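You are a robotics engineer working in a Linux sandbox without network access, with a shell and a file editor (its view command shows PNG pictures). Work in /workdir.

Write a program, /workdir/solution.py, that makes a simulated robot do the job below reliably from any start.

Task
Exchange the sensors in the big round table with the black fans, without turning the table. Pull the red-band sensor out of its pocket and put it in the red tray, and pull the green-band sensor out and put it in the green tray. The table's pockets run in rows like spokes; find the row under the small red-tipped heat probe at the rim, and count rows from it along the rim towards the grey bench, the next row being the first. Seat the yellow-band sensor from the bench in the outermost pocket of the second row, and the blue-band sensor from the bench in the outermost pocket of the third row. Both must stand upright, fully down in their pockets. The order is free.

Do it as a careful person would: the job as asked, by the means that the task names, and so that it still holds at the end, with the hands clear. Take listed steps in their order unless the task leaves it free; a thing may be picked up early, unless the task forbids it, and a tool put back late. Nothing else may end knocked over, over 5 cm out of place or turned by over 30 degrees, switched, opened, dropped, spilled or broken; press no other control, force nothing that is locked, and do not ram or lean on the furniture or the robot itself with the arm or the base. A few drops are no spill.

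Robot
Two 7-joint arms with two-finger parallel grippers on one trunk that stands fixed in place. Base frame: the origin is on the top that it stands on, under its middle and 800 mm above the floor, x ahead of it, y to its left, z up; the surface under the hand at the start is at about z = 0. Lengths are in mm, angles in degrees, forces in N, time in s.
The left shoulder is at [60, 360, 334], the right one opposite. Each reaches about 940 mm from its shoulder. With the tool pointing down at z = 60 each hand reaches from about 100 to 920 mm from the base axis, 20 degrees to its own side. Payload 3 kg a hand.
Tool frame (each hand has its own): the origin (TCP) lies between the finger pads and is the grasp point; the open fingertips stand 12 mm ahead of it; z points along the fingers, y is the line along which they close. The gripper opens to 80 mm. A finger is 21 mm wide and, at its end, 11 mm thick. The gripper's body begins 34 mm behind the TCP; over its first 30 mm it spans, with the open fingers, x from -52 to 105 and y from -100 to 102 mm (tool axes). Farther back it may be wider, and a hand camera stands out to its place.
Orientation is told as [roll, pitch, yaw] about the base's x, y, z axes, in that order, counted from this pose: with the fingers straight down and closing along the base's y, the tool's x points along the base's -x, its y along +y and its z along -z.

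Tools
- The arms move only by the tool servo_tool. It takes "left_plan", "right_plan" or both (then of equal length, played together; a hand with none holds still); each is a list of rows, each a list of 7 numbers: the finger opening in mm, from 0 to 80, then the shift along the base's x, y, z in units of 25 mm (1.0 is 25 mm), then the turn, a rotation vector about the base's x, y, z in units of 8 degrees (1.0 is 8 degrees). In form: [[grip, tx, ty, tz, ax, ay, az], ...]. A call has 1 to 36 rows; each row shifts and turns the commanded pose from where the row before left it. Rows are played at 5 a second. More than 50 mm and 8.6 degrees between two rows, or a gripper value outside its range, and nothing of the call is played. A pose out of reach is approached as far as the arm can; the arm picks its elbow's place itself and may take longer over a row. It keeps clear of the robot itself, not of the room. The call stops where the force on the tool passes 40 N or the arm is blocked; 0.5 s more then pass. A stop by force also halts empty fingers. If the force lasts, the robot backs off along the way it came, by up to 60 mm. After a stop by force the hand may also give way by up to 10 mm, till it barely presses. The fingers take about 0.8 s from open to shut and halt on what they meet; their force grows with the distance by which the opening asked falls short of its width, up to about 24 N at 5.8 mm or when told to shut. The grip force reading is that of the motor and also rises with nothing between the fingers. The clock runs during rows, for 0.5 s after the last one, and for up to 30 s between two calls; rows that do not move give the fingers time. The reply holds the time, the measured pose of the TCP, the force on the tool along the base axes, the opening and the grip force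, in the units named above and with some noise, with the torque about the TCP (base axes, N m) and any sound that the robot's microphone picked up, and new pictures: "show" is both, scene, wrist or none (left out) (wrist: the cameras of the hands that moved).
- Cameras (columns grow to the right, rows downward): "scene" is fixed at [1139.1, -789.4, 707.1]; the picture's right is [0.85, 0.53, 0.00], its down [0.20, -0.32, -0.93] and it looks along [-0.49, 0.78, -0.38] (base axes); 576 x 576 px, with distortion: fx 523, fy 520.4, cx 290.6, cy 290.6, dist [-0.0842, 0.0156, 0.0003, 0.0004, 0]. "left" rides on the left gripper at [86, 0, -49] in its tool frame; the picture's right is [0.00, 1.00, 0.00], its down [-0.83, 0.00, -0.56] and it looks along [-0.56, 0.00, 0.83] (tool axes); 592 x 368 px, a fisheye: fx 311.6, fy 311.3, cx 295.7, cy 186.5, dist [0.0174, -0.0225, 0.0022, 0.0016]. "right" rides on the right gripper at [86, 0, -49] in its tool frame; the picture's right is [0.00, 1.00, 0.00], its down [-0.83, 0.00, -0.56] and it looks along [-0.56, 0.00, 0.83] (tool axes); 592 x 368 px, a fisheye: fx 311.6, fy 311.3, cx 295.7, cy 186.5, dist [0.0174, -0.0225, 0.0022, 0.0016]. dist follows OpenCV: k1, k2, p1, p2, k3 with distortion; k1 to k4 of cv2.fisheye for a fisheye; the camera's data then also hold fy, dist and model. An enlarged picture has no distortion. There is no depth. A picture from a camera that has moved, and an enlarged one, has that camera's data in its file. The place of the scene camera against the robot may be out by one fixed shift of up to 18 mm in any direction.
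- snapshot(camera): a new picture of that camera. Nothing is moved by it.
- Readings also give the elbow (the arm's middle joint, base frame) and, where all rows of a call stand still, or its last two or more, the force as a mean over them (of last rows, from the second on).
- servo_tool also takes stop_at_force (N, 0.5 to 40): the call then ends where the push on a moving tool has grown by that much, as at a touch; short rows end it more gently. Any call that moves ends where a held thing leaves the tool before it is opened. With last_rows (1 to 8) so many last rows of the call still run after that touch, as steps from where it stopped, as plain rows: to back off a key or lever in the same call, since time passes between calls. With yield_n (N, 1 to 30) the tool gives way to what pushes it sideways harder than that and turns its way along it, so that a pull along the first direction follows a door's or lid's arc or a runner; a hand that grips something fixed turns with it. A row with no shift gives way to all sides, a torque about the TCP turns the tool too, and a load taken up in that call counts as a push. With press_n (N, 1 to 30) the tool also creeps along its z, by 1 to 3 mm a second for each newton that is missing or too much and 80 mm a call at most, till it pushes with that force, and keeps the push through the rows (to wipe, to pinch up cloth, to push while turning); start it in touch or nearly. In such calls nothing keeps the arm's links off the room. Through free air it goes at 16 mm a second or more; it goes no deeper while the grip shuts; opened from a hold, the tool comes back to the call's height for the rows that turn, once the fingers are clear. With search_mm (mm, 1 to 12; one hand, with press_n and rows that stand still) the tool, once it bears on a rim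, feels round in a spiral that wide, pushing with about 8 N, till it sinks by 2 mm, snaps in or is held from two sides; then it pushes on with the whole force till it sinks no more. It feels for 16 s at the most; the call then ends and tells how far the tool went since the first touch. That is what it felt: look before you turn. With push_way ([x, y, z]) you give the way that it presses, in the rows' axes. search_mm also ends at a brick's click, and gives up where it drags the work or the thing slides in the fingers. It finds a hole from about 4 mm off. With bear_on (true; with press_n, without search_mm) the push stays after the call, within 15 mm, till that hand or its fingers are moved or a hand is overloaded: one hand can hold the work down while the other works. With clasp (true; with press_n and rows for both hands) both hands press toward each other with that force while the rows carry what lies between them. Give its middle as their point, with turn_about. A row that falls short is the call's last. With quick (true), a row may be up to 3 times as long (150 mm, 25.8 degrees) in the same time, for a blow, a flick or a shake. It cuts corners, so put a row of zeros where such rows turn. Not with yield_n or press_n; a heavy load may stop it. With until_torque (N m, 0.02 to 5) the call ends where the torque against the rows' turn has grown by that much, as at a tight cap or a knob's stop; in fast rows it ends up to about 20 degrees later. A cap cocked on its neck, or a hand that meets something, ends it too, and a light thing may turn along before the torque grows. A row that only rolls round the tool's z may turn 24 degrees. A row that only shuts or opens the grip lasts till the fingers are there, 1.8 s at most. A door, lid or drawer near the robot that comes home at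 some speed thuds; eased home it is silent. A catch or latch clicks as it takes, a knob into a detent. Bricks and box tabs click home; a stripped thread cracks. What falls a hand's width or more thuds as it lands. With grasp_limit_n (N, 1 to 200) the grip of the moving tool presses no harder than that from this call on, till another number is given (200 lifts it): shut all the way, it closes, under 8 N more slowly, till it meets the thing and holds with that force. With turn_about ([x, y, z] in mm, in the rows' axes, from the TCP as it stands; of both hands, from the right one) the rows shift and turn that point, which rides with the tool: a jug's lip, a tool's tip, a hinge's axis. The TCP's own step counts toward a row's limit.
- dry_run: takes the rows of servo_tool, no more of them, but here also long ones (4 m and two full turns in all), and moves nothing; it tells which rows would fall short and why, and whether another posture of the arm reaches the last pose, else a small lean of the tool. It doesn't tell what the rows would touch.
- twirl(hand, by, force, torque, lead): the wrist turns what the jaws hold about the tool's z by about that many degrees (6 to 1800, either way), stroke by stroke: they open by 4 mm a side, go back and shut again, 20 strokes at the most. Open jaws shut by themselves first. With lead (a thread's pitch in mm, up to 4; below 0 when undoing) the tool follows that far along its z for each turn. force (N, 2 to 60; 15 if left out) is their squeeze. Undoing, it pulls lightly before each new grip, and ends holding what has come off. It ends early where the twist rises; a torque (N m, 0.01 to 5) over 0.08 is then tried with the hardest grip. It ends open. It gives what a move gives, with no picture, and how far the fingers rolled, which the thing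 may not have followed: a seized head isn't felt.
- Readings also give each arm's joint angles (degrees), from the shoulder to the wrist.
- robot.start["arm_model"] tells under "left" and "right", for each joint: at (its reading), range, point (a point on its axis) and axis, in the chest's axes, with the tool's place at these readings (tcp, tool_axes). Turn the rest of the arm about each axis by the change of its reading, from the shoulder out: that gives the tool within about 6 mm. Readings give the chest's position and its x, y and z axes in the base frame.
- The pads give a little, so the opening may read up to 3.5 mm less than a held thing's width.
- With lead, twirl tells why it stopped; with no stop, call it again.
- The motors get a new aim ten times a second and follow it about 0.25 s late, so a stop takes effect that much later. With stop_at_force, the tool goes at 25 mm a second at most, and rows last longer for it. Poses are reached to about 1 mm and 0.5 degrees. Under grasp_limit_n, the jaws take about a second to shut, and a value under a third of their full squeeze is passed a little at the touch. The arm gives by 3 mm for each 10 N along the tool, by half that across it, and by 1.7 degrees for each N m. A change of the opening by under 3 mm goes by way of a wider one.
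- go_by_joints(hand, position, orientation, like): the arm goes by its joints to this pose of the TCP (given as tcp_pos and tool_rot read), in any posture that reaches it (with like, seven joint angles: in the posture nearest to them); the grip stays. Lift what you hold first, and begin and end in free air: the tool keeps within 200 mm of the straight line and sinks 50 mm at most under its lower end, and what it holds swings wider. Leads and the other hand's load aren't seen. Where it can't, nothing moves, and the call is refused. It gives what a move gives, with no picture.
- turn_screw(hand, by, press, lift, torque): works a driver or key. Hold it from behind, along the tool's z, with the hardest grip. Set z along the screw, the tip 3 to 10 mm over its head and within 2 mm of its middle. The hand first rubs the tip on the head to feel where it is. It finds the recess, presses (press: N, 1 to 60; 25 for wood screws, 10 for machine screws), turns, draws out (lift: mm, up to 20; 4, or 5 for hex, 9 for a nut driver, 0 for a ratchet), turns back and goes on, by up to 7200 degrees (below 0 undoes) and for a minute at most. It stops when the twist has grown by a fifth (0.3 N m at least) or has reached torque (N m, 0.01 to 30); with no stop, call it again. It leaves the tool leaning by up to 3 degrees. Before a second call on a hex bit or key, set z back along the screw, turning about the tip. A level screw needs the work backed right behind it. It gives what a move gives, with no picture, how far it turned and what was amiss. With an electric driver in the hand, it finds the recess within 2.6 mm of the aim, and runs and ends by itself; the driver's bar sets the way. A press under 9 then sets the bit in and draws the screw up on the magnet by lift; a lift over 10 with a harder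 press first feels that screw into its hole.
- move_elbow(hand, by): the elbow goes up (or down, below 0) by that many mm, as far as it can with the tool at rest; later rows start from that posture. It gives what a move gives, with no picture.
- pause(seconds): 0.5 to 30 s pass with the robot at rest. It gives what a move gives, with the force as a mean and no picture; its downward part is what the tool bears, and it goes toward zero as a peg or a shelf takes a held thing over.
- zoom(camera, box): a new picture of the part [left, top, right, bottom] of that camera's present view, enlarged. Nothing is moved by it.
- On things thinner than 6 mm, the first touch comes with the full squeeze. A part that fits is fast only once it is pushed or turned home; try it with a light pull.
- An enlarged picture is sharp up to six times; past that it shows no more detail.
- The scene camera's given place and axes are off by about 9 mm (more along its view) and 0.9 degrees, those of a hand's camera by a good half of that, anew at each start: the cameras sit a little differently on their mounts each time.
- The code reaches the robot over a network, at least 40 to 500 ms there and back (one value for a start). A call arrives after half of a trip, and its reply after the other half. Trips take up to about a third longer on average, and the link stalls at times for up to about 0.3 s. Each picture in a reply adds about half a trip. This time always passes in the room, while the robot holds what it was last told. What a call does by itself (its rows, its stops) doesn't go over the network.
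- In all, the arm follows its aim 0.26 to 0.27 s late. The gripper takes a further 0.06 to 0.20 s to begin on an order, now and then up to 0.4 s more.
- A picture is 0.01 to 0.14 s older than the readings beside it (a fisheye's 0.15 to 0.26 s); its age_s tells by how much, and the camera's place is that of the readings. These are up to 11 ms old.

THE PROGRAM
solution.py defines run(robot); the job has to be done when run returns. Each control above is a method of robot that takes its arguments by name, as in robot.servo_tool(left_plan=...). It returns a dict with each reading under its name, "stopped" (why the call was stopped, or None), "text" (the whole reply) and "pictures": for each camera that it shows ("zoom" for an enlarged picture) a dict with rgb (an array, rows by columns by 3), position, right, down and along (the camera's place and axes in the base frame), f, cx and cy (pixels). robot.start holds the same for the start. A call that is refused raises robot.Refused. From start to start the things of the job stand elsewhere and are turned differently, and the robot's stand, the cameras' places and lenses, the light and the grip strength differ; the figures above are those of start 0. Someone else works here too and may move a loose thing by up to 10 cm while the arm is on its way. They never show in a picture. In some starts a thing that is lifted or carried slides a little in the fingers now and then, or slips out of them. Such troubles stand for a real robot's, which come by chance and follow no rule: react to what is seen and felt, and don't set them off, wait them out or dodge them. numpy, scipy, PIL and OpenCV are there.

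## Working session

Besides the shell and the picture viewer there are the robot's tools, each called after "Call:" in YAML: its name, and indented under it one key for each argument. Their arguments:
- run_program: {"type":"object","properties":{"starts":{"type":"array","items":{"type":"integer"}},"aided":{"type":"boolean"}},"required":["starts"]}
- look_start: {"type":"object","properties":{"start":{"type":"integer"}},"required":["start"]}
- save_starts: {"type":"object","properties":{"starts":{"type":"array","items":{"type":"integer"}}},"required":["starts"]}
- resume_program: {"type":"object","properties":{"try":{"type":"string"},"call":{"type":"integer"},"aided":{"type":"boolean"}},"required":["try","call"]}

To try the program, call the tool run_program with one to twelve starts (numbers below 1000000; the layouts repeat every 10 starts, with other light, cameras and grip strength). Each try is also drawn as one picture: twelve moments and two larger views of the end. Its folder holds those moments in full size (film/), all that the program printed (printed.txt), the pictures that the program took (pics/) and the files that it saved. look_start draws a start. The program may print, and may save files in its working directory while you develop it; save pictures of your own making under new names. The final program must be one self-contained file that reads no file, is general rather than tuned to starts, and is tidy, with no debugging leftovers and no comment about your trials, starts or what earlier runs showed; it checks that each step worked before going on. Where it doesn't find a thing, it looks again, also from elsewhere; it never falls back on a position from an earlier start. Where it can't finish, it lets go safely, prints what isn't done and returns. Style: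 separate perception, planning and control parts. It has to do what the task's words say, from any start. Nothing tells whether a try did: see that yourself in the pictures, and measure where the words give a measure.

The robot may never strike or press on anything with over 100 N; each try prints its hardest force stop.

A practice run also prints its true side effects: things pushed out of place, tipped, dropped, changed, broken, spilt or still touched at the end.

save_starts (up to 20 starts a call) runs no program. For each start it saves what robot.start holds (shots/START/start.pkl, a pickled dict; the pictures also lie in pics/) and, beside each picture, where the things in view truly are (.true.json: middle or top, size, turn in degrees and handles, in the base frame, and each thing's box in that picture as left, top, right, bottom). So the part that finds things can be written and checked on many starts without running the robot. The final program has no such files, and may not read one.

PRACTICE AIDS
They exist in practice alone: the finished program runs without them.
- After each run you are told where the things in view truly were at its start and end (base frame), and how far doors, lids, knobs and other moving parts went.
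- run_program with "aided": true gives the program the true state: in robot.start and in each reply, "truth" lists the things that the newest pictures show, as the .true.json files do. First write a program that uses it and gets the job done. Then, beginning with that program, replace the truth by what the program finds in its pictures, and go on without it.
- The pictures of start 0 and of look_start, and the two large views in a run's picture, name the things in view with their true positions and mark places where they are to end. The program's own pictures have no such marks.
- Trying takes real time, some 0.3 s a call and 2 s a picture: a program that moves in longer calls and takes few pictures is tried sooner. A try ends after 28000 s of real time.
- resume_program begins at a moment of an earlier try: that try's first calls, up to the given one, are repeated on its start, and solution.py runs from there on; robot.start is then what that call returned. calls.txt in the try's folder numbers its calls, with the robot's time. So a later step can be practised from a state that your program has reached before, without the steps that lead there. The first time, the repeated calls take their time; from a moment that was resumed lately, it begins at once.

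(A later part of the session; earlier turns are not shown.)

```bash
cd /workdir; cat src/00_head.py src/20_arm.py src/22_plan.py
```

```text
"""Exchange the sensors in the round table.

The left arm does the work with its own camera; the right arm is parked.
Parts: geometry, perception, planning, control, and the job itself.
Lengths are in mm, angles in degrees, all in the robot's base frame.
"""
import contextlib
import copy
import functools
import itertools
from dataclasses import dataclass

import cv2
import numpy as np
from scipy import ndimage, signal
from scipy.optimize import least_squares
from scipy.spatial.transform import Rotation

# The job: the sensors that go to the tray of their colour, and the row from the probe for each new one.
TRAY_OF = ("red", "green")
ROW_OF = {"yellow": 2, "blue": 3}

# A sensor. Its frame: origin under its foot, x along its wide side, z up.
SENSOR_HALF = np.array([14.0, 5.5])
SENSOR_HEIGHT = 36.0
MOUTH_HALF = (8.97, 3.27)       # opening of the white connector on top
SHELL_HALF = (10.5, 4.8)        # outside of that connector
MOUTH_DEPTH = 6.0
BAND_HEIGHT = 26.4
# Its parts from the bottom up: lower and upper end, half sizes, and how square the outline is.
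FOOT, BODY = (0.0, 9.7, SENSOR_HALF, 3.2), (9.7, 25.0, (13.4, 5.2), 3.6)
BAND, SHELL = (25.2, 27.6, (11.0, 5.1), 6.0), (27.6, SENSOR_HEIGHT, SHELL_HALF, 10.0)

# The round table.
TABLE_Z, TABLE_RADIUS = 120.0, 531.5
BAR_HEIGHT, BAR_HALF_WIDTH, BAR_END = 12.0, 18.6, 518.0
ROW_PITCH, OUTER_POCKET, POCKET_PITCH = 10.0, 500.0, 22.2
POCKET_HALF = (16.6, 8.15)      # at the top of the chamfer
POCKET_DEPTH = 8.0
SEAT_Z = TABLE_Z + BAR_HEIGHT - POCKET_DEPTH
SCREW_PLACE, SCREW_RADIUS = 512.8, 3.15
PROBE_RADIUS, PROBE_HEIGHT, PROBE_TOP = 551.0, 31.5, 78.0
FAN_RADIUS, FAN_HEIGHTS = 479.0, (52.0, 109.0)

# A tray.
TRAY_HALF, TRAY_HEIGHT, TRAY_FLOOR = np.array([55.0, 40.0]), 30.0, 2.5

UP = np.array([0.0, 0.0, 1.0])
TOOL_DOWN = np.diag([-1.0, 1.0, -1.0])


class Trouble(Exception):
    """A step has not worked."""


class DeadEnd(Trouble):
    """A step can't work as things stand."""


# =============================================================== geometry

def unit(angle):
    """Level direction(s) at an angle from the x axis."""
    a = np.radians(angle)
    return np.stack([np.cos(a), np.sin(a), np.zeros_like(a)], -1)


def bearing(vector):
    return np.degrees(np.arctan2(vector[..., 1], vector[..., 0]))


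def wrap(angle, period=360.0):
    return (angle + period / 2) % period - period / 2


def normalized(vectors):
    return vectors / (np.linalg.norm(vectors, axis=-1, keepdims=True) + 1e-12)


def turn(rotvec):
    return Rotation.from_rotvec(rotvec, degrees=True).as_matrix()


def rotvec_of(matrix):
    return Rotation.from_matrix(matrix).as_rotvec(degrees=True)


def tool_axes(heading, lean=0.0, spin=0.0):
    """Fingers leaning towards a heading; spin 180 puts the camera on top."""
    return turn(heading * UP) @ turn([0, -lean, 0]) @ TOOL_DOWN @ turn(spin * UP)


@dataclass
class Pose:
    p: np.ndarray
    R: np.ndarray

    @staticmethod
    def upright(point, yaw):
        return Pose(np.array(point, float), turn(yaw * UP))

    def __matmul__(self, other):
        return Pose(self.place(other.p), self.R @ other.R)

    def place(self, points):
        return np.asarray(points, float) @ self.R.T + self.p

    def inverse(self):
        return Pose(-self.R.T @ self.p, self.R.T)

    def shifted(self, shift):
        return Pose(self.p + shift, self.R)

    def nudged(self, change):
        """Shifted and turned in its own axes by six numbers."""
        return self @ Pose(np.asarray(change[:3], float), turn(change[3:6]))

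    def gap_to(self, other):
        return other.p - self.p, rotvec_of(other.R @ self.R.T)

    def near(self, other, distance, angle, period=360.0):
        shift, twist = self.gap_to(other)
        return np.linalg.norm(shift) < distance and abs(wrap(np.linalg.norm(twist), period)) < angle

    @property
    def yaw(self):
        return float(bearing(self.R[:, 0]))

    @property
    def tilt(self):
        return float(np.degrees(np.arccos(np.clip(self.R[2, 2], -1, 1))))


def tool_lean(tool):
    return 180 - tool.tilt


def both_ways(pose):
    """A sensor looks the same when turned half round."""
    return pose, pose.nudged([0, 0, 0, 0, 0, 180])


def facing(pose, other):
    """That of a sensor's two equal poses which is turned like another."""
    return max(both_ways(pose), key=lambda way: way.R[:, 0] @ other.R[:, 0])


def apart(points, origin, spacing):
    """Those of some points that keep a spacing, the nearest to an origin first."""
    kept = []
    for point in sorted(points, key=lambda point: np.linalg.norm(point - origin)):
        if all(np.linalg.norm(point - other) > spacing for other in kept):
            kept.append(point)
    return kept


def box_points(low, high, spacing=7.0):
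    """Points on the surface of a box."""
    axes = [np.linspace(a, b, int(np.ceil((b - a) / spacing)) + 1) for a, b in zip(low, high)]
    points = np.stack(np.meshgrid(*axes), -1).reshape(-1, 3)
    return points[(np.isclose(points, low) | np.isclose(points, high)).any(1)]


@functools.lru_cache
def finger_points(opening):
    """Outline of both fingers in the tool frame."""
    y = opening / 2
    one = np.vstack([box_points([-10, y, -6], [10, y + 14, 12], 5),
                     box_points([-11, y + 5, -20], [11, y + 22, -6]),
                     box_points([-11, y + 5, -34], [11, y + 27, -20])])
    return np.vstack([one, one * [1, -1, 1]])


# =============================================================== planning

class Arm:
    """Kinematics of one arm."""

    LEVER = 200.0  # mm that weigh as much as a radian
    WRIST_BEHIND, WRIST_ASIDE, REACH, LINK_RADIUS = 207.0, 88.0, 717.0, 55.0

    def __init__(self, start, side):
        model = start["arm_model"][side]
        chest = Pose(np.array(start["chest position"]), np.array(start["chest axes"]).T)
        self.at, self.limits = np.array(model["at"]), np.array(model["range"])
        self.points = chest.place(model["point"])
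        self.axes = normalized(np.array(model["axis"]) @ chest.R.T)
        self.tool = chest @ Pose(np.array(model["tcp"]), Rotation.from_matrix(np.array(model["tool_axes"]).T).as_matrix())
        self.shoulder = self.points[0]

    def chain(self, joints):
        """The tool's pose, and a point and the axis of each joint."""
        turns = Rotation.from_rotvec(self.axes * (joints - self.at)[:, None], degrees=True).as_matrix()
        R, p, points, axes = np.eye(3), np.zeros(3), [], []
        for point, axis, own in zip(self.points, self.axes, turns):
            points.append(R @ point + p)
            axes.append(R @ axis)
            p, R = p + R @ (point - own @ point), R @ own
        return Pose(p, R) @ self.tool, np.array(points), np.array(axes)

    def pose(self, joints):
        return self.chain(joints)[0]

    def slack(self, joints):
        """Degrees to the nearest joint limit."""
        return min((joints - self.limits[:, 0]).min(), (self.limits[:, 1] - joints).min())

    def solve(self, goal, joints, elbow=None, rounds=40):
        """Joints near the given ones that reach a pose, or None; elbow fixes the third joint."""
        joints = np.array(joints, float)
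        for _ in range(rounds):
            pose, points, axes = self.chain(joints)
            shift, twist = pose.gap_to(goal)
            miss = np.r_[shift, self.LEVER * np.radians(twist)]
            jacobian = np.vstack([np.cross(axes, pose.p - points).T, self.LEVER * axes.T])
            if elbow is not None:
                miss = np.r_[miss, self.LEVER * np.radians(elbow - joints[2])]
                jacobian = np.vstack([jacobian, self.LEVER * np.eye(7)[2]])
            if np.linalg.norm(miss) < 0.2:
                return joints
            step = np.degrees(jacobian.T @ np.linalg.solve(jacobian @ jacobian.T + 16 * np.eye(len(miss)), miss))
            joints += step * min(1, 25 / np.abs(step).max())
        return None

    def within_reach(self, goal):
        """A quick test of the wrist's distance from the shoulder."""
        wrist = goal.inverse().place(self.shoulder) + [0, 0, self.WRIST_BEHIND]
        return np.hypot(wrist[2], np.hypot(*wrist[:2]) - self.WRIST_ASIDE) < self.REACH

    def postures(self, goal):
        """Postures for a pose that are well inside the joints' ranges, those with the elbow on top first."""
        if not self.within_reach(goal):
            return
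        middle = self.limits.mean(1)
        for elbow, wrist in itertools.product((0, -30, 30, -60, 60), (0, -70, 70)):
            seed = np.array([bearing(goal.p - self.shoulder) * self.axes[0, 2], 30, elbow, 110, wrist, 55, 0], float)
            seed[6] = bearing(self.pose(seed).R.T @ goal.R[:, 0]) * np.sign(self.axes[6] @ self.tool.R[:, 2])
            joints = self.solve(goal, seed, elbow, rounds=25)
            if joints is not None:
                joints = middle + wrap(joints - middle)
                if self.slack(joints) > 8 and joints[3] > 33:
                    yield joints

    def links(self, joints):
        """Points along the forearm and the wrist."""
        points = self.chain(joints)[1]
        return np.vstack([np.linspace(points[3], points[4], 9), np.linspace(points[4], points[6], 4)[1:-1]])

    def follow(self, joints, goal):
        """The joints at the end of a straight move to a pose, or None if the arm can't make it."""
        start = self.pose(joints)
        shift, twist = start.gap_to(goal)
        count = int(max(np.linalg.norm(shift) / 12, np.linalg.norm(twist) / 6)) + 1
        for t in np.arange(1, count + 1) / count:
            joints = self.solve(Pose(start.p + t * shift, turn(t * twist) @ start.R), joints, rounds=15)
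            if joints is None or self.slack(joints) < 3 or joints[3] < 30:
                return None
        return joints



def palm_points():
    """Outline of the gripper's body, its camera and the last link, in the tool frame."""
    camera = box_points([-13, -13, -13], [13, 13, 13]) @ turn([0, -34, 0]).T + [92, 0, -65]
    link = (45 * unit(np.arange(0, 360, 20.0)) + np.arange(-250, -105, 18.0)[:, None, None] * UP).reshape(-1, 3)
    return np.vstack([box_points([-18, -95, -42], [18, 95, -34], 9), box_points([-20, -103, -110], [20, 103, -42], 12),
                      box_points([-52, -14, -82], [-29, 14, -44]), camera, link])


PALM = palm_points()
FINGER_PLAY = 14.0      # by how much the open fingers stand wider than the sensor
SENSOR_POINTS = box_points([*-SENSOR_HALF, 0], [*SENSOR_HALF, SENSOR_HEIGHT])


def support_of(sensor):
    """The point under the middle of a sensor on which it rests."""
    points = sensor.place(SENSOR_POINTS)
    return np.r_[points.mean(0)[:2], points[:, 2].min()]


def prism_distance(outline, z, low, high):
    """Distance from an upright prism, given the signed distance from its outline."""
    above = np.maximum(z - high, low - z)
    return np.hypot(np.maximum(outline, 0), np.maximum(above, 0)) + np.minimum(np.maximum(outline, above), 0)


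def rod_distance(points, start, end, radius):
    share = np.clip((points - start) @ (end - start) / np.sum((end - start) ** 2), 0, 1)
    return np.linalg.norm(points - start - share[:, None] * (end - start), axis=1) - radius


class World:
    """What is known of the room, and how far points are from it."""

    LAYER = 6.0
    CLUTTER = 15.0      # height of the flat things on the bench that the gripper's body keeps above

    def __init__(self, shoulder):
        self.shoulder = shoulder
        self.table = None
        self.trays, self.sensors = {}, {}
        self.last_seen = {}     # where each sensor was last seen or let go
        self.spots = []         # places where the bench is known to be flat
        self.grid = self.fixtures = None

    @property
    def bench(self):
        """A point in the middle of the things on the bench."""
        places = [pose.p for pose in [*self.trays.values(), *self.sensors.values()] if pose.p[2] < TABLE_Z / 2]
        return np.mean(places or [np.zeros(3)], 0) * [1, 1, 0]

    def level_under(self, point):
        return SEAT_Z if np.linalg.norm((point - self.table.centre)[:2]) < TABLE_RADIUS + 60 else 0.0

    def note_sensor(self, colour, pose):
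        if pose.tilt < 45 and pose.p[2] < 4 and not any(np.linalg.norm(pose.p - spot) < 20 for spot in self.spots):
            self.spots.append(pose.p * [1, 1, 0])
        self.sensors[colour] = facing(pose, self.sensors.get(colour, pose))
        self.last_seen[colour] = pose.p

    def set_fixtures(self, grid, heights):
        levels = np.arange(0, 240, self.LAYER)
        free = (levels[:, None, None] > heights) | (heights == 0)
        free[0, 0, 0] = False
        self.grid = grid
        self.fixtures = ndimage.distance_transform_edt(free, sampling=[self.LAYER, grid.step, grid.step])

    def distance(self, points, skip=None):
        """Distances of points from everything but the bench top, the robot and one sensor."""
        z = points[:, 2]
        found = [np.full(len(points), 200.0)]
        if self.fixtures is not None:
            cells = [np.maximum(z, 0) / self.LAYER, *self.grid.cells(points)]
            found.append(ndimage.map_coordinates(self.fixtures, cells, order=1, cval=200.0))
        if self.table:
            found += self._table_distances(points)
        for pose in self.trays.values():
            wall = np.abs(rounded_box_distance(pose.inverse().place(points)[:, :2], TRAY_HALF - 1.5, 4.0)) - 1.5
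            found.append(prism_distance(wall, z, 0, TRAY_HEIGHT))
        for colour, pose in self.sensors.items():
            if colour != skip:
                local = pose.inverse().place(points)
                outline = rounded_box_distance(local[:, :2], SENSOR_HALF, 5.0)
                found.append(prism_distance(outline, local[:, 2], 0, SENSOR_HEIGHT))
        return np.min(found, 0)

    def _table_distances(self, points):
        table, probe = self.table, self.table.probe_row
        out = points - table.centre
        radius = np.hypot(out[:, 0], out[:, 1])
        if radius.min() > PROBE_RADIUS + 200:
            return []
        off_row = np.radians(np.abs(wrap(bearing(out) - probe, ROW_PITCH))) * radius
        post = table.at(probe, TABLE_RADIUS, PROBE_HEIGHT), table.at(probe, TABLE_RADIUS, PROBE_TOP)
        return [prism_distance(radius - TABLE_RADIUS, out[:, 2], -TABLE_Z, 0),
                prism_distance(np.maximum(radius - BAR_END, off_row - BAR_HALF_WIDTH - 1), out[:, 2], 0, BAR_HEIGHT),
                prism_distance(radius - FAN_RADIUS, out[:, 2], *FAN_HEIGHTS),
                rod_distance(points, table.at(probe, BAR_END, PROBE_HEIGHT), table.at(probe, PROBE_RADIUS, PROBE_HEIGHT), 8),
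                rod_distance(points, *post, 8),
                rod_distance(points, post[1], table.at(probe + 6, FAN_RADIUS, PROBE_TOP), 9)]

    def in_sight(self, eye, point):
        """Whether nothing stands between an eye and the surroundings of a point."""
        steps = np.arange(35, np.linalg.norm(eye - point), 4.0)[:, None]
        return self.distance(point + steps * normalized(eye - point)).min(initial=np.inf) > 2

    def is_free(self, place):
        """Whether a sensor can be put at a pose without meeting a thing on the bench."""
        return place.p[2] > TABLE_Z / 2 or self.distance(place.place(SENSOR_POINTS)).min() > 5

    def room(self, tool, opening, skip=None, load=None, floor=0.0):
        """How much room the hand has at a pose; the fingers, being better known, are allowed closer."""
        fingers, palm = tool.place(finger_points(opening)), tool.place(PALM)
        if load is not None:
            fingers = np.vstack([fingers, (tool @ load).place(SENSOR_POINTS)])
        points = np.vstack([fingers, palm])
        heights = np.r_[fingers[:, 2] - floor, palm[:, 2] - max(floor, self.CLUTTER)]
        distance = np.minimum(self.distance(points, skip), heights)
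        for foot, radius in ((np.zeros(2), 55), (self.shoulder[:2], 95)):
            distance = np.minimum(distance, np.linalg.norm(points[:, :2] - foot, axis=1) - radius)
        return min(distance[:len(fingers)].min() * 2 + 2, distance[len(fingers):].min())


@dataclass
class Approach:
    """The way of the tool to a goal and back; joints is the posture at its hover pose."""
    goal: Pose
    joints: np.ndarray = None
    room: float = 0.0
    strain: float = 0.0

    @property
    def hover(self):
        return self.goal.shifted(25 * UP - 50 * self.goal.R[:, 2])

    @property
    def behind(self):
        return self.goal.shifted(-28 * self.goal.R[:, 2])

    @property
    def above(self):
        return self.goal.shifted((POCKET_DEPTH + 3) * UP)


@dataclass
class Grasp:
    tool: Pose          # in the sensor's frame
    width: float
    cost: float

    @property
    def opening(self):
        return self.width + FINGER_PLAY


def grasps(sensor, skews):
    """Ways to take hold of a sensor across its ends or its faces and, if it lies, also from head to foot."""
    upright, support = sensor.tilt < 45, support_of(sensor)[2]
    ways = []       # the tool's axes, the height on the sensor, the width and the cost
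    leans, heights = (range(0, 71, 5), (24.5, 28.0)) if upright else (range(50, 131, 5), (21.0,))
    for side, skew, spin, lean, height in itertools.product((90, -90, 0, 180), skews, (180, 0), leans, heights):
        cost = 0.2 * abs(skew) + (spin == 0) + 2 * (height - heights[0])
        if side % 180:
            ways.append((tool_axes(side + skew, lean, spin), height, 26.0, cost))
        elif abs(skew) <= 10:
            ways.append((tool_axes(side + skew, lean, spin), height, 10.4, cost + 2))
    if not upright:
        ways += [(tool_axes(side, 90, spin), SENSOR_HEIGHT / 2, SENSOR_HEIGHT, 8.0)
                 for side, spin in itertools.product(range(0, 360, 15), (90, -90))]
    for axes, height, width, cost in ways:
        down = -(sensor.R @ axes)[2, 2]
        if down > 0.35:
            tool = Pose(height * UP - 4 * axes[:, 2], axes)
            lowest = (sensor @ tool).place(finger_points(30))[:, 2].min()
            yield Grasp(tool.shifted(-max(0, support + 1.5 - lowest) / down * axes[:, 2]), width, cost)


class Planner:
    """Chooses grasps and ways that keep clear of the room."""

    LEAST, PLENTY = 3.0, 14.0   # room that must be there, and room beyond which more is no gain

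    def __init__(self, arm, world):
        self.arm, self.world = arm, world

    def arm_room(self, joints):
        links = self.arm.links(joints)
        return min(self.world.distance(links).min(), links[:, 2].min() - self.world.CLUTTER) - self.arm.LINK_RADIUS

    def posture(self, pose):
        return next((joints for joints in self.arm.postures(pose) if self.arm_room(joints) > self.PLENTY), None)

    def strain(self, joints):
        """How awkward a posture is."""
        return abs(joints[2]) / 12 + max(0, abs(joints[4]) - 80) / 12 + max(0, 22 - self.arm.slack(joints)) / 3

    def approach(self, goal, opening, skip=None):
        """The approach to a tool pose, or None if it is blocked or out of reach."""
        way = Approach(goal)
        way.room = min(self.world.room(pose, opening, skip) for pose in (goal, way.behind, way.above, way.hover))
        if way.room < self.LEAST:
            return None
        for joints in sorted(itertools.islice(self.arm.postures(goal), 5), key=self.strain):
            if self.arm_room(joints) > self.PLENTY:
                above = self.arm.follow(joints, way.above)
                way.joints = None if above is None else self.arm.follow(above, way.hover)
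                if way.joints is not None:
                    way.strain = max(self.strain(joints), self.strain(way.joints))
                    return way
        return None

    def _best(self, options, skip=None):
        """The best of (cost, tool poses, opening, choice) options as (choice, first approach), or None."""
        rated = []
        for cost, goals, opening, choice in options:
            if all(self.arm.within_reach(goal) for goal in goals):
                room = min(self.world.room(goal, opening, skip) for goal in goals)
                if room >= self.LEAST:
                    rated.append((cost - min(room, self.PLENTY), cost, goals, opening, choice))
        best, best_cost = None, np.inf
        for least_cost, cost, goals, opening, choice in sorted(rated, key=lambda option: option[0]):
            if least_cost > best_cost - 0.5:
                break
            ways = list(itertools.takewhile(bool, (self.approach(goal, opening, skip) for goal in goals)))
            if len(ways) == len(goals):
                cost += sum(way.strain for way in ways) - min(self.PLENTY, *(way.room for way in ways))
                if cost < best_cost:
                    best, best_cost = (choice, ways[0]), cost
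        return best

    def pick(self, colour):
        """A (grasp, approach) for a sensor, or None."""
        sensor, options = self.world.sensors[colour], []
        skews, lean = (np.arange(-25, 26, 2.5), 50) if sensor.p[2] > TABLE_Z / 2 else ((0,), 0)
        for grasp in grasps(sensor, skews):
            cost = grasp.cost + 0.25 * abs(tool_lean(grasp.tool) - lean)
            options.append((cost, [sensor @ grasp.tool], grasp.opening, grasp))
        return self._best(options, colour)

    def pick_to_seat(self, colour, seat, sensor):
        """A (grasp, approach) with which a sensor can then be seated while the camera sees its mouth, or None."""
        options = []
        for grasp, place in itertools.product(grasps(sensor, (0,)), both_ways(seat)):
            lean, camera_on_top = tool_lean(grasp.tool), grasp.tool.R[2, 0] > 0.1
            if camera_on_top and 27 < lean < 97:
                goals = [sensor @ grasp.tool, place @ grasp.tool]
                options.append((grasp.cost + 0.3 * abs(lean - 43), goals, grasp.opening, grasp))
        return self._best(options, colour)

    def stand(self, places, load, opening):
        """The approach that brings the held sensor to one of some poses, or None."""
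        best = self._best((0, [place @ load.inverse()], opening, None) for place in places)

    def set_down(self, colour, seat, origin, load, opening):
        """The approach that sets the held sensor down on the bench as it is best taken for its seat, or None."""
        rests = [Pose.upright(np.zeros(3), 0)] + [origin.shifted(-support_of(origin))] * (origin.tilt > 45)
        spots = sorted(self.world.spots, key=lambda spot: np.linalg.norm(spot - origin.p))
        best, best_room = None, 0.0
        for rest, spot in itertools.product(rests, spots):
            for place in filter(self.world.is_free, (Pose.upright(spot, yaw) @ rest for yaw in range(0, 360, 30))):
                if way := self.stand([place], load, opening):
                    again = self.pick_to_seat(colour, seat, place)
                    room = min(way.room, again[1].room) - again[1].strain if again else 0.01 * way.room
                    if room > best_room:
                        best, best_room = way, room
            if best_room > 2 * self.LEAST:
                break
        return best

    def lay_in_tray(self, tray, load, opening):
        """The approach that lays the held sensor in a tray, in its middle if that can be reached, or None."""
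        off_middle = [(x, y, 0) for x in (-24, 0, 24) for y in (-12, 0, 12) if x or y]
        for places, gaps in (([(0, 0, 0)], (1.5, 7)), (off_middle, (1.5, 7, 15))):
            options = []
            for heading, lean in itertools.product(range(0, 360, 15), (-15, 0, 15, 30, 40)):
                tool = Pose(np.zeros(3), tool_axes(tray.yaw + heading, lean, 180))
                sensor = (tool @ load).place(SENSOR_POINTS)
                lowest = min(sensor[:, 2].min(), tool.place(finger_points(opening))[:, 2].min() - 1.5)
                for place, gap in itertools.product(tray.place(places), gaps):
                    goal = tool.shifted([*(place - 0.7 * sensor.mean(0))[:2], TRAY_FLOOR + gap - lowest])
                    cost = 0.3 * (sensor[:, 2].mean() - lowest) + 0.1 * abs(lean) + 0.7 * gap
                    options.append((cost, [goal], opening, None))
            if best := self._best(options):
                return best[1]
        return None

    def viewpoints(self, point, distance, camera, start):
        """Postures that show a point from above and from different sides, the handiest first."""
        options = []
        for heading, (lean, spin) in itertools.product(range(0, 360, 30), ((-15, 0), (50, 180), (18, 180))):
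            axes = tool_axes(heading, lean, spin)
            sight = axes @ camera.R[:, 2]
            pose = Pose(point - distance * sight - axes @ camera.p, axes)
            good = self.world.in_sight(pose.place(camera.p), point) and self.world.room(pose, 80) > 25
            joints = self.posture(pose) if good else None
            if joints is not None:
                options.append((np.abs(joints - start).max() / 20 + self.strain(joints), sight, joints))
        used = []
        for _, sight, joints in sorted(options, key=lambda option: option[0]):
            if all(np.linalg.norm(sight - other) > 0.3 for other in used):
                used.append(sight)
                yield joints

    def route(self, start, goal, opening, load=None):
        """Postures that lead from one posture to another through free air, or None."""
        def room(joints):
            hand = self.world.room(self.arm.pose(joints), opening, load=load, floor=SENSOR_HEIGHT)
            return min(hand, self.arm_room(joints))

        def clear(one, other):
            count = int(np.abs(other - one).max() / 2) + 2
            return all(room(joints) > wanted for joints in np.linspace(one, other, count)[1:-1])

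        def raised(joints, height):
            pose = self.arm.pose(joints)
            inward = self.arm.shoulder - pose.p
            inward = normalized(inward * [1, 1, 0]) * (np.linalg.norm(inward) > 600)
            return self.arm.follow(joints, pose.shifted(height * (UP + 0.8 * inward))) if height else joints

        wanted = min(25.0, room(start) - 2, room(goal) - 2)
        for rise, fall in sorted(itertools.product((0, 50, 110, 180), repeat=2), key=sum):
            way = [start, raised(start, rise), raised(goal, fall), goal]
            if all(joints is not None for joints in way) and all(clear(*leg) for leg in zip(way, way[1:])):
                return [other for one, other in zip(way, way[1:]) if other is not one]
        return None
```

```bash
cd /workdir; cat src/30_control.py
```

```text
# ================================================================ control

class Hand:
    """One arm with its gripper and camera."""

    def __init__(self, robot, side):
        self.robot, self.side = robot, side
        self.reading = robot.start
        self.arm = Arm(robot.start, side)
        self.camera = HandCamera(robot.start["pictures"][side]["rgb"])
        self.aim, self.grip = self.pose, 80.0
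        self.wide = self._view(robot.start, side)
        self.camera_mount = self.pose.inverse() @ self.wide.told

    def _read(self, name):
        return np.array(self.reading[f"{self.side}_{name}"], float)

    @property
    def pose(self):
        axes = Rotation.from_euler("xyz", self._read("tool_rot"), degrees=True).as_matrix()
        return Pose(self._read("tcp_pos"), axes @ TOOL_DOWN)

    @property
    def joints(self):
        return self._read("joint angles")

    @property
    def opening(self):
        return float(self._read("gripper_width"))

    def _note(self, reply, aim):
        """Take in the reply to a move; tells whether the move got to its aim."""
        self.reading, self.wide = reply, None
        arrived = not reply["stopped"] and self.pose.near(aim, 4.0, 3.0)
        self.aim = aim if arrived else self.pose
        return arrived

    def line(self, goal, step=20.0, touch=None):
        """Move straight to a pose, or till a touch of so many newtons; tells whether it got there."""
        shift, twist = self.aim.gap_to(goal)
        count = int(max(np.linalg.norm(shift) / step, np.linalg.norm(twist) / 5)) + 1
        row = [self.grip, *(shift / 25 / count).tolist(), *(twist / 8 / count).tolist()]
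        rows = [row] * count + [[self.grip] + [0.0] * 6]
        options = {"stop_at_force": touch} if touch else {}
        for first in range(0, len(rows), 36):
            reply = self.robot.servo_tool(**{f"{self.side}_plan": rows[first:first + 36]}, **options)
            if reply["stopped"]:
                break
        return self._note(reply, goal)

    def swing(self, joints, splits=2):
        """Go to a posture by the joints, in stages if the whole way is refused; tells whether it got there."""
        goal = self.arm.pose(joints)
        angles = Rotation.from_matrix(goal.R @ TOOL_DOWN).as_euler("xyz", degrees=True)
        try:
            reply = self.robot.go_by_joints(hand=self.side, position=goal.p.tolist(), orientation=angles.tolist(),
                                            like=joints.tolist())
        except self.robot.Refused:
            halfway = (self.joints + joints) / 2
            return splits > 0 and self.swing(halfway, splits - 1) and self.swing(joints, splits - 1)
        return self._note(reply, goal)

    def set_grip(self, opening):
        self.grip = float(opening)
        self._note(self.robot.servo_tool(**{f"{self.side}_plan": [[self.grip] + [0.0] * 6] * 4}), self.aim)

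    def look(self):
        """The wide view from where the hand is."""
        if self.wide is None:
            self.wide = self._view(self.robot.snapshot(camera=self.side), self.side)
        return self.wide

    def look_at(self, point, radius):
        """An enlarged view of what lies within a radius of a point; None if that is out of sight."""
        wide = self.look()
        if not wide.sees(point, 12):
            return None
        half = np.clip(1.15 * radius * wide.f[0] / np.linalg.norm(point - wide.pose.p), 42, 150)
        return self._zoom(wide.project(point), half)

    def look_around(self):
        """Enlarged views that together cover the wide one."""
        size = self.look().size
        return [self._zoom(size * share, 0.18 * size[0]) for share in itertools.product((0, 0.5, 1), (0, 1))]

    def _zoom(self, pixel, half):
        middle = np.clip(pixel, half, self.look().size - half)
        box = np.r_[middle - half, middle + half].round().astype(int).tolist()
        return self._view(self.robot.zoom(camera=self.side, box=box), "zoom")

    def _view(self, reply, name):
        return View(reply["pictures"][name], self.camera, self.pose, self.opening)


class Pilot:
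    """Moves a hand through the room, and minds what it holds."""

    def __init__(self, hand, planner):
        self.hand, self.planner, self.world = hand, planner, planner.world
        self.held = None        # colour of the sensor in the fingers
        self.load = None        # its pose in the tool frame
        self.first_load = None  # the same as it was when the fingers shut
        self.origin = None      # its pose before it was picked up

    @property
    def slide(self):
        """How far the sensor has sunk in the fingers."""
        return self.load.inverse().p[2] - self.first_load.inverse().p[2]

    @property
    def loose(self):
        """The opening that lets go of the held sensor."""
        return round(self.hand.opening) + FINGER_PLAY - 1

    def _check(self, arrived=True):
        """Raise if a move has lost the sensor or has not got to its end."""
        why = self.hand.reading["stopped"]
        if self.held and why:
            self.hand.set_grip(0)
        if self.held and self.hand.opening < 6:
            self._part()
            raise Trouble("the sensor slipped out of the fingers")
        if not arrived:
            raise Trouble(f"the arm was stopped: {why}") if why else DeadEnd("the arm can't get to its place")

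    def _part(self):
        place = self.hand.pose @ self.load
        self.world.last_seen[self.held] = place.p
        self.held = self.load = None
        return place

    def go(self, pose, step=20.0):
        self._check(self.hand.line(pose, step))

    def creep(self, pose, touch=6.0):
        """Go slowly to a pose; a touch on the way is a trouble."""
        self._check(self.hand.line(pose, 5.0, touch))

    def lower(self, pose):
        """Go gently to a pose or till something is touched on the way; tells whether nothing was."""
        arrived = self.hand.line(pose, 2.0, 2.5)
        self._check()
        return arrived

    def travel(self, joints, opening=None):
        """Go to a posture through free air and come to rest; there, empty fingers take an opening."""
        def route():
            return self.planner.route(self.hand.joints, joints, self.hand.opening, self.load)

        postures = route()
        if postures is None:
            self.back_off()
            postures = route()
        if postures is None:
            raise DeadEnd("no free way was found")
        for posture in postures:
            self._check(self.hand.swing(posture))
        self.hand.set_grip(self.hand.grip if self.held or opening is None else opening)
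        self._check()

    def back_off(self):
        """Leave a tight place by the way with the most room, as far as that goes."""
        pose = self.hand.pose

        def room(shift):
            return sum(min(self.world.room(pose.shifted(t * shift), self.hand.opening, load=self.load), 25.0)
                       for t in (0.15, 0.3, 0.6, 1.0))

        shifts = [60 * normalized(UP * share - pose.R[:, 2] * (1 - share)) for share in (0.5, 0.0, 1.0)]
        self.hand.line(pose.shifted(max(shifts, key=room)), 5.0, 12.0)
        self._check()

    def close_on(self, colour, grasp):
        """Shut the fingers; tells whether they hold a thing as wide as the sensor."""
        self.hand.set_grip(0)
        if abs(self.hand.opening - grasp.width) > 3.5:
            self.hand.set_grip(grasp.opening)
            return False
        self.held, self.origin = colour, self.world.sensors.pop(colour)
        self.load = self.first_load = grasp.tool.inverse()
        return True

    def lift(self):
        way = Approach(self.hand.aim)
        self.creep(way.above, 15.0)
        self.go(way.hover, 10.0)

    def release(self):
        """Let go of the sensor where it is, and draw the fingers away from it."""
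        way, colour, opening = Approach(self.hand.aim), self.held, self.loose
        self.world.sensors[colour] = self._part()
        self.hand.set_grip(opening)
        self.creep(way.behind)
        self.go(way.hover)

    def put(self, way):
        """From the hover pose, bring the sensor down till it touches and let go; tells whether it got low enough."""
        if self.lower(way.behind):
            self.lower(way.goal)
        if not self.hand.pose.near(way.goal, SENSOR_HEIGHT, 3):
            self.go(way.hover)
            return False
        self.release()
        return True
```

```bash
cd /workdir; cat src/40_job.py
```

```text
# ==================================================================== job

class Scout:
    """Takes the camera to where it is needed and keeps the world up to date."""

    # Places of the tool, with its heading, lean and spin, and shifts of them for further tours.
    BENCH_VIEWS = (((560, 420, 330), (10, -25, 0)), ((560, 80, 330), (0, -25, 0)),
                   ((480, 480, 330), (-80, -15, 0)), ((450, 130, 330), (-100, -15, 0)),
                   ((330, 150, 330), (-140, -22, 0)), ((420, 470, 330), (-175, -12, 0)),
                   ((540, 400, 300), (-20, 25, 180)), ((560, 110, 300), (-20, 30, 180)))
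    TABLE_VIEWS = (((800, 240, 300), (20, 45, 180)), ((780, 380, 300), (20, 40, 180)),
                   ((750, 480, 300), (30, 40, 180)), ((790, 340, 300), (25, -5, 0)))
    SHIFTS = ((0, 0, 0), (-50, 90, 0), (30, -90, 0))

    def __init__(self, pilot):
        self.pilot, self.hand, self.planner, self.world = pilot, pilot.hand, pilot.planner, pilot.world

    def _visit(self, postures):
        """Go to those of some postures to which there is a way; gives the view from each."""
        for joints in postures:
            try:
                self.pilot.travel(joints, 80)
            except DeadEnd:
                continue
            yield self.hand.look()

    def _tour(self, views, shift=(0, 0, 0)):
        poses = (Pose(np.add(place, shift, dtype=float), tool_axes(*angles)) for place, angles in views)
        return self._visit(joints for joints in map(self.planner.posture, poses) if joints is not None)

    def views_of(self, point, distance, count=3):
        """Bring the camera over a point, from a different side each time."""
        postures = self.planner.viewpoints(point, distance, self.hand.camera_mount, self.hand.joints)
        return itertools.islice(self._visit(postures), count)

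    def _sightings(self, level, reach):
        """The standing sensors on a level that show from here."""
        wide = self.hand.look()
        grid = Grid.around(wide.on_level(wide.centre, level + SENSOR_HEIGHT), reach, 1.0)
        found = []
        for _, spot in spot_connectors(wide, grid, level, 0.25, 3):
            if self.world.table is None or self.world.level_under(spot.p) == level:
                view = self.hand.look_at(spot.p + 30 * UP, 35)
                sighting = view and standing_sensor(view, spot.p)
                if sighting and sighting.colour:
                    found.append(sighting)
        return found

    def _note_trays(self, view):
        seen = {colour: pose for colour in TRAY_OF if (pose := find_tray(view, colour))}
        self.world.trays.update(seen)
        return seen

    def survey(self):
        """Look over the bench and the table, set the camera right by the sensors, and find everything."""
        world, sightings, bench, table = self.world, [], [], []
        for shift in self.SHIFTS:
            if len(world.trays) < len(TRAY_OF) or not set(ROW_OF) <= set(world.sensors):
                for view in self._tour(self.BENCH_VIEWS, shift):
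                    bench.append(view)
                    sightings += self._sightings(0.0, 380)
            if not world.table or not set(TRAY_OF) <= set(world.sensors):
                for view in self._tour(self.TABLE_VIEWS, shift):
                    table.append(view)
                    sightings += self._sightings(SEAT_Z, 380)
            for colour, pose in calibrate(sightings, self.hand.camera).items():
                world.note_sensor(colour, pose)
            world.table = find_table(table) if table else None
            for view in bench:
                self._note_trays(view)
            if world.table and len(world.trays) == len(TRAY_OF) and len(world.sensors) == len(BAND_RGB):
                break
        if not (world.table and bench):
            raise Trouble("the table and its probe were not found")
        eyes = np.array([view.pose.p for view in bench])
        grid = Grid(eyes.min(0) - 350, eyes.max(0) + 300, 3.0)
        world.set_fixtures(grid, fixture_heights(bench, grid))

    def glance(self, *levels):
        """Take note of the trays and the standing sensors that show from here; gives those sensors' colours."""
        self._note_trays(self.hand.look())
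        seen = [s for level in levels for s in self._sightings(level, 260) if s.colour != self.pilot.held]
        for sighting in seen:
            self.world.note_sensor(sighting.colour, sighting.pose)
        return [sighting.colour for sighting in seen]

    def can_see(self, sensor):
        """Whether nothing, such as a fan, is between the camera and a sensor's pose."""
        return self.world.in_sight(self.hand.pose.place(self.hand.camera_mount.p), sensor.place([0, 0, 30]))

    def confirm(self, colour):
        """Look closely at a sensor where it was last seen; tells whether it is there."""
        known = self.world.sensors.get(colour)
        view = known and self.hand.look_at(known.place([0, 0, 26]), 35)
        if not view:
            return False
        if known.tilt > 45:
            level, headings = self.world.level_under(known.p), bearing(known.R[:, 2]) + np.arange(-30, 31, 6)
            pose = lying_sensor(view, known.place(BAND_HEIGHT * UP), colour, level, headings, 0.54)
        else:
            seen = standing_sensor(view, known.p)
            same = seen and (seen.colour == colour if seen.colour else np.linalg.norm(seen.pose.p - known.p) < 6)
            pose = same and seen.pose
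        if pose:
            self.world.note_sensor(colour, pose)
        return bool(pose)

    def _find_at(self, band, colour):
        """Look closely at a point that has a band's colour; tells whether the sensor is there."""
        level, view = self.world.level_under(band), self.hand.look_at(band, 38)
        if not view:
            return False
        seen = standing_sensor(view, band - BAND_HEIGHT * UP)
        pose = seen.pose if seen and seen.colour == colour else lying_sensor(view, band - 4 * UP, colour, level)
        if pose:
            self.world.note_sensor(colour, pose)
        return bool(pose)

    def find_sensor(self, colour):
        """Look for a sensor that is not where it was: near there first, then everywhere."""
        last, earlier = self.world.last_seen.get(colour, self.world.bench), []
        near = self.views_of(np.r_[last[:2], self.world.level_under(last)], 260, 4)
        for view in itertools.chain(near, self._tour(self.BENCH_VIEWS + self.TABLE_VIEWS)):
            if colour in self.glance(0.0, SEAT_Z):
                return
            sight = view.pose.p, [ray for part in self.hand.look_around() for ray in band_rays(part, colour)]
            bands = [band for other in earlier for band in crossings(*sight, *other)
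                     if -8 < band[2] - self.world.level_under(band) < SENSOR_HEIGHT + BAR_HEIGHT]
            if any(self._find_at(band, colour) for band in apart(bands, last, 12)[:8]):
                return
            earlier.append(sight)
        raise DeadEnd("the sensor was not found")

    def find_tray(self, colour):
        """Make sure of a tray's place: from here, or from over its last place, or else from everywhere."""
        last = self.world.trays[colour].p if colour in self.world.trays else self.world.bench
        for view in itertools.chain([self.hand.look()], self.views_of(last, 300, 2), self.views_of(last, 430),
                                    self._tour(self.BENCH_VIEWS)):
            if colour in self._note_trays(view):
                return
        raise DeadEnd("its tray was not found")

    def pocket(self, expected):
        """The seat in a pocket as it shows from here, or None."""
        view = self.hand.look_at(expected.p + POCKET_DEPTH * UP, 36)
        return view and find_pocket(view, expected)

    def find_pocket(self, expected):
        for _ in self.views_of(expected.p + POCKET_DEPTH * UP, 170):
            if seat := self.pocket(expected):
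                return seat
        raise DeadEnd("its pocket was not found")

    def check_load(self):
        """Measure how the sensor lies in the fingers, unless a fan hides it."""
        expected = self.hand.pose @ self.pilot.load
        view = self.can_see(expected) and self.hand.look_at(expected.place([0, 0, 30]), 30)
        pose = view and held_sensor(view, self.hand.pose @ self.pilot.first_load, self.pilot.held)
        if pose:
            self.pilot.load = self.hand.pose.inverse() @ pose
        return bool(pose)

    def is_in_tray(self, colour):
        """Whether the tray of a colour is seen to hold its sensor."""
        self.find_tray(colour)
        for view in itertools.chain([self.hand.look()], self.views_of(self.world.trays[colour].p, 260, 2)):
            tray = self.world.trays[colour]
            close = view.steepness(tray.p) > 0.55 and self.hand.look_at(tray.p, 70)
            if close and tray_holds(close, tray, colour):
                return True
        return False

    def is_seated(self, colour, seat):
        """Whether a sensor is seen to stand on the floor of its pocket."""
        for view in itertools.chain([self.hand.look()], self.views_of(seat.p + SENSOR_HEIGHT * UP, 170)):
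            if np.linalg.norm(view.pose.p - seat.p) < 260 and self.confirm(colour):
                off = (self.pocket(seat) or seat).inverse() @ self.world.sensors[colour]
                if np.abs(off.p).max() < 2.8 and abs(wrap(off.yaw, 180)) < 12:
                    return True
        return False


class Job:
    """The steps of the exchange, each checked and tried anew if it has not worked."""

    ROUNDS, TRIES = 3, 4

    def __init__(self, robot):
        self.hand, self.idle_hand = Hand(robot, "left"), Hand(robot, "right")
        self.world = World(self.hand.arm.shoulder)
        self.planner = Planner(self.hand.arm, self.world)
        self.pilot = Pilot(self.hand, self.planner)
        self.scout = Scout(self.pilot)
        self.home = self.hand.joints
        self.seats, self.done = {}, set()

    def work(self):
        if not self.attempt("survey", self.prepare):
            return
        for _ in range(self.ROUNDS):
            for colour in [*TRAY_OF, *sorted(ROW_OF, key=self._room_to_take, reverse=True)]:
                step = self.put_in_tray if colour in TRAY_OF else self.seat
                if colour not in self.done and self.attempt(f"{colour}-band sensor", step, colour):
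                    self.done.add(colour)
                if self.pilot.held and not self.attempt("letting go", self.let_go):
                    return
            self.attempt("last look", self.review)
            if len(self.done) == len(TRAY_OF) + len(ROW_OF):
                return

    def finish(self):
        """Clear the hand and tell what is not done."""
        if self.pilot.held:
            self.attempt("letting go", self.let_go)
        self.attempt("parking", self.pilot.travel, self.home)
        for colour in [*TRAY_OF, *ROW_OF]:
            goal = "in its tray" if colour in TRAY_OF else f"seated in row {ROW_OF[colour]}"
            print(f"{'Done' if colour in self.done else 'NOT DONE'}: {colour}-band sensor {goal}.")

    def attempt(self, name, step, *arguments):
        """Try a step a few times, backing off after each trouble; tells whether it has worked."""
        for _ in range(self.TRIES):
            try:
                step(*arguments)
                return True
            except Trouble as trouble:
                print(f"{name}: {trouble}")
                with contextlib.suppress(Trouble):
                    self.pilot.back_off()
                if isinstance(trouble, DeadEnd):
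                    break
        return False

    def prepare(self):
        self.idle_hand.line(Pose(self.idle_hand.arm.shoulder + [340, -60, 50], tool_axes(0)), 35.0)
        self.scout.survey()
        for colour, count in ROW_OF.items():
            self.seats[colour] = self.world.table.pocket(self.world.table.row_towards(self.world.bench, count))

    def review(self):
        """Look again at all that counts as done."""
        for colour in [*ROW_OF, *TRAY_OF]:
            if colour in self.done and not self._in_place(colour):
                self.done.remove(colour)
                self.world.sensors.pop(colour, None)

    def _in_place(self, colour):
        return self.scout.is_in_tray(colour) if colour in TRAY_OF else self.scout.is_seated(colour, self.seats[colour])

    def _plan_to_seat(self, colour):
        return self.planner.pick_to_seat(colour, self.seats[colour], self.world.sensors[colour])

    def _room_to_take(self, colour):
        choice = colour in self.world.sensors and colour not in self.done and self._plan_to_seat(colour)
        return min(choice[1].room, self.planner.PLENTY) if choice else 0.0

    def take(self, colour, plan):
        """Pick a sensor up; plan gives the grasp and the approach for its present place."""
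        world, pilot, scout = self.world, self.pilot, self.scout
        for _ in range(5):
            if colour not in world.sensors:
                scout.find_sensor(colour)
            planned, choice = world.sensors[colour], plan(colour)
            if choice is None:
                del world.sensors[colour]
                raise DeadEnd("there is no room to take hold of it")
            grasp, way = choice
            pilot.travel(way.joints, grasp.opening)
            scout.glance(world.level_under(planned.p))
            if not scout.confirm(colour):
                del world.sensors[colour]
                continue
            way = Approach(world.sensors[colour] @ grasp.tool)
            if planned.near(world.sensors[colour], 8, 9) and world.room(way.goal, grasp.opening, colour) > 1:
                if self._reach_in(colour, grasp, way):
                    pilot.lift()
                    return
                pilot.creep(way.behind)
                pilot.go(way.hover)
        raise Trouble("it could not be picked up")

    def _reach_in(self, colour, grasp, way):
        """From the hover pose to the shut fingers, looking again on the way."""
        planned = self.world.sensors[colour]
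        self.pilot.creep(way.behind)
        if self.scout.can_see(planned):
            if not (self.scout.confirm(colour) and planned.near(self.world.sensors[colour], 4, 8)):
                return False
        self.pilot.creep(self.world.sensors[colour] @ grasp.tool, 4.0)
        return self.pilot.close_on(colour, grasp)

    def put_in_tray(self, colour):
        if colour not in self.world.trays:
            self.scout.find_tray(colour)
        if not self.pilot.held:
            if colour not in self.world.sensors and self._in_place(colour):
                return
            self.take(colour, self.planner.pick)
        self._lay_in(colour)
        if not self._in_place(colour):
            raise Trouble("it is not seen in its tray")

    def _lay_in(self, tray_colour):
        world, pilot, colour = self.world, self.pilot, self.pilot.held
        for _ in range(4):
            tray = world.trays[tray_colour]
            way = self.planner.lay_in_tray(tray, pilot.load, pilot.loose)
            if way is None:
                raise DeadEnd("its tray can't be reached")
            pilot.travel(way.joints)
            self.scout.find_tray(tray_colour)
            if tray.near(world.trays[tray_colour], 5, 6, 180):
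                if not self.hand.pose.near(way.hover, 5, 5):
                    pilot.travel(way.joints)
                if pilot.put(way):
                    del world.sensors[colour]
                    return
        raise Trouble("it could not be laid in the tray")

    def seat(self, colour):
        pilot, scout, expected, seat = self.pilot, self.scout, self.seats[colour], None
        if not pilot.held:
            self.take(colour, lambda _: self._plan_to_seat(colour) or self.planner.pick(colour))
            if scout.check_load() and pilot.slide > 6:
                self.let_go()
                raise Trouble("it has slid too far to be carried safely")
        for _ in range(5):
            way = self.planner.stand(both_ways(expected), pilot.load, pilot.loose)
            if way is None:
                break
            pilot.travel(way.joints)
            seat = scout.pocket(expected) or seat
            if seat is None:
                seat = scout.find_pocket(expected)
            elif self._insert(seat):
                pilot.release()
                if not self._in_place(colour):
                    raise Trouble("it is not seen fully down in its pocket")
                return
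            scout.check_load()
        self.let_go()
        raise Trouble("it has to be taken hold of in another way")

    def _insert(self, seat):
        """From the hover pose down into a pocket, feeling round it if need be; tells whether the floor is reached."""
        pilot, scout = self.pilot, self.scout
        scout.check_load()
        seat = facing(seat, self.hand.pose @ pilot.load)
        way = Approach(seat @ pilot.load.inverse())
        if not self.hand.pose.near(way.hover, 15, 12):
            return False
        pilot.creep(way.goal.shifted(20 * UP))
        scout.check_load()
        for offset in sorted(itertools.product((0, -1.7, 1.7), repeat=2), key=lambda xy: np.hypot(xy[0], 1.1 * xy[1])):
            aim = seat.nudged([*offset, 0, 0, 0, 0])
            way = Approach(aim @ pilot.load.inverse())
            pilot.creep(way.above, 3.0)
            pilot.lower(way.goal.shifted(-2.5 * UP))
            scout.check_load()
            if (self.hand.pose @ pilot.load).near(aim, 3.5, 6):
                return True
            pilot.creep(way.above, 15.0)
        pilot.go(way.hover, 10.0)
        return False

    def _plan_to_let_go(self):
        """The approach that sets the held sensor down as it is best taken again, or where it came from; or None."""
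        planner, pilot, colour = self.planner, self.pilot, self.pilot.held
        for load in (pilot.load, pilot.first_load):
            way = colour in ROW_OF and planner.set_down(colour, self.seats[colour], pilot.origin, load, pilot.loose)
            if way := way or planner.stand(both_ways(pilot.origin), load, pilot.loose):
                return way
        return None

    def let_go(self):
        """Set the held sensor down in a safe place; if there is no other, in a tray."""
        pilot = self.pilot
        if not pilot.held:
            return
        if way := self._plan_to_let_go():
            pilot.travel(way.joints)
            self.scout.glance(self.world.level_under(way.goal.p))
            if not self.world.is_free(way.goal @ pilot.load):
                raise Trouble("the place to set it down is taken")
            if pilot.put(Approach(way.goal.shifted(-2 * UP))):
                return
        for tray_colour in list(self.world.trays):
            with contextlib.suppress(DeadEnd):
                self._lay_in(tray_colour)
                return
        raise DeadEnd("there is no place to set the sensor down")


def run(robot):
    job = Job(robot)
    try:
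        job.work()
    except robot.Refused as refusal:
        print(f"A call was refused: {refusal}")
    job.finish()
```

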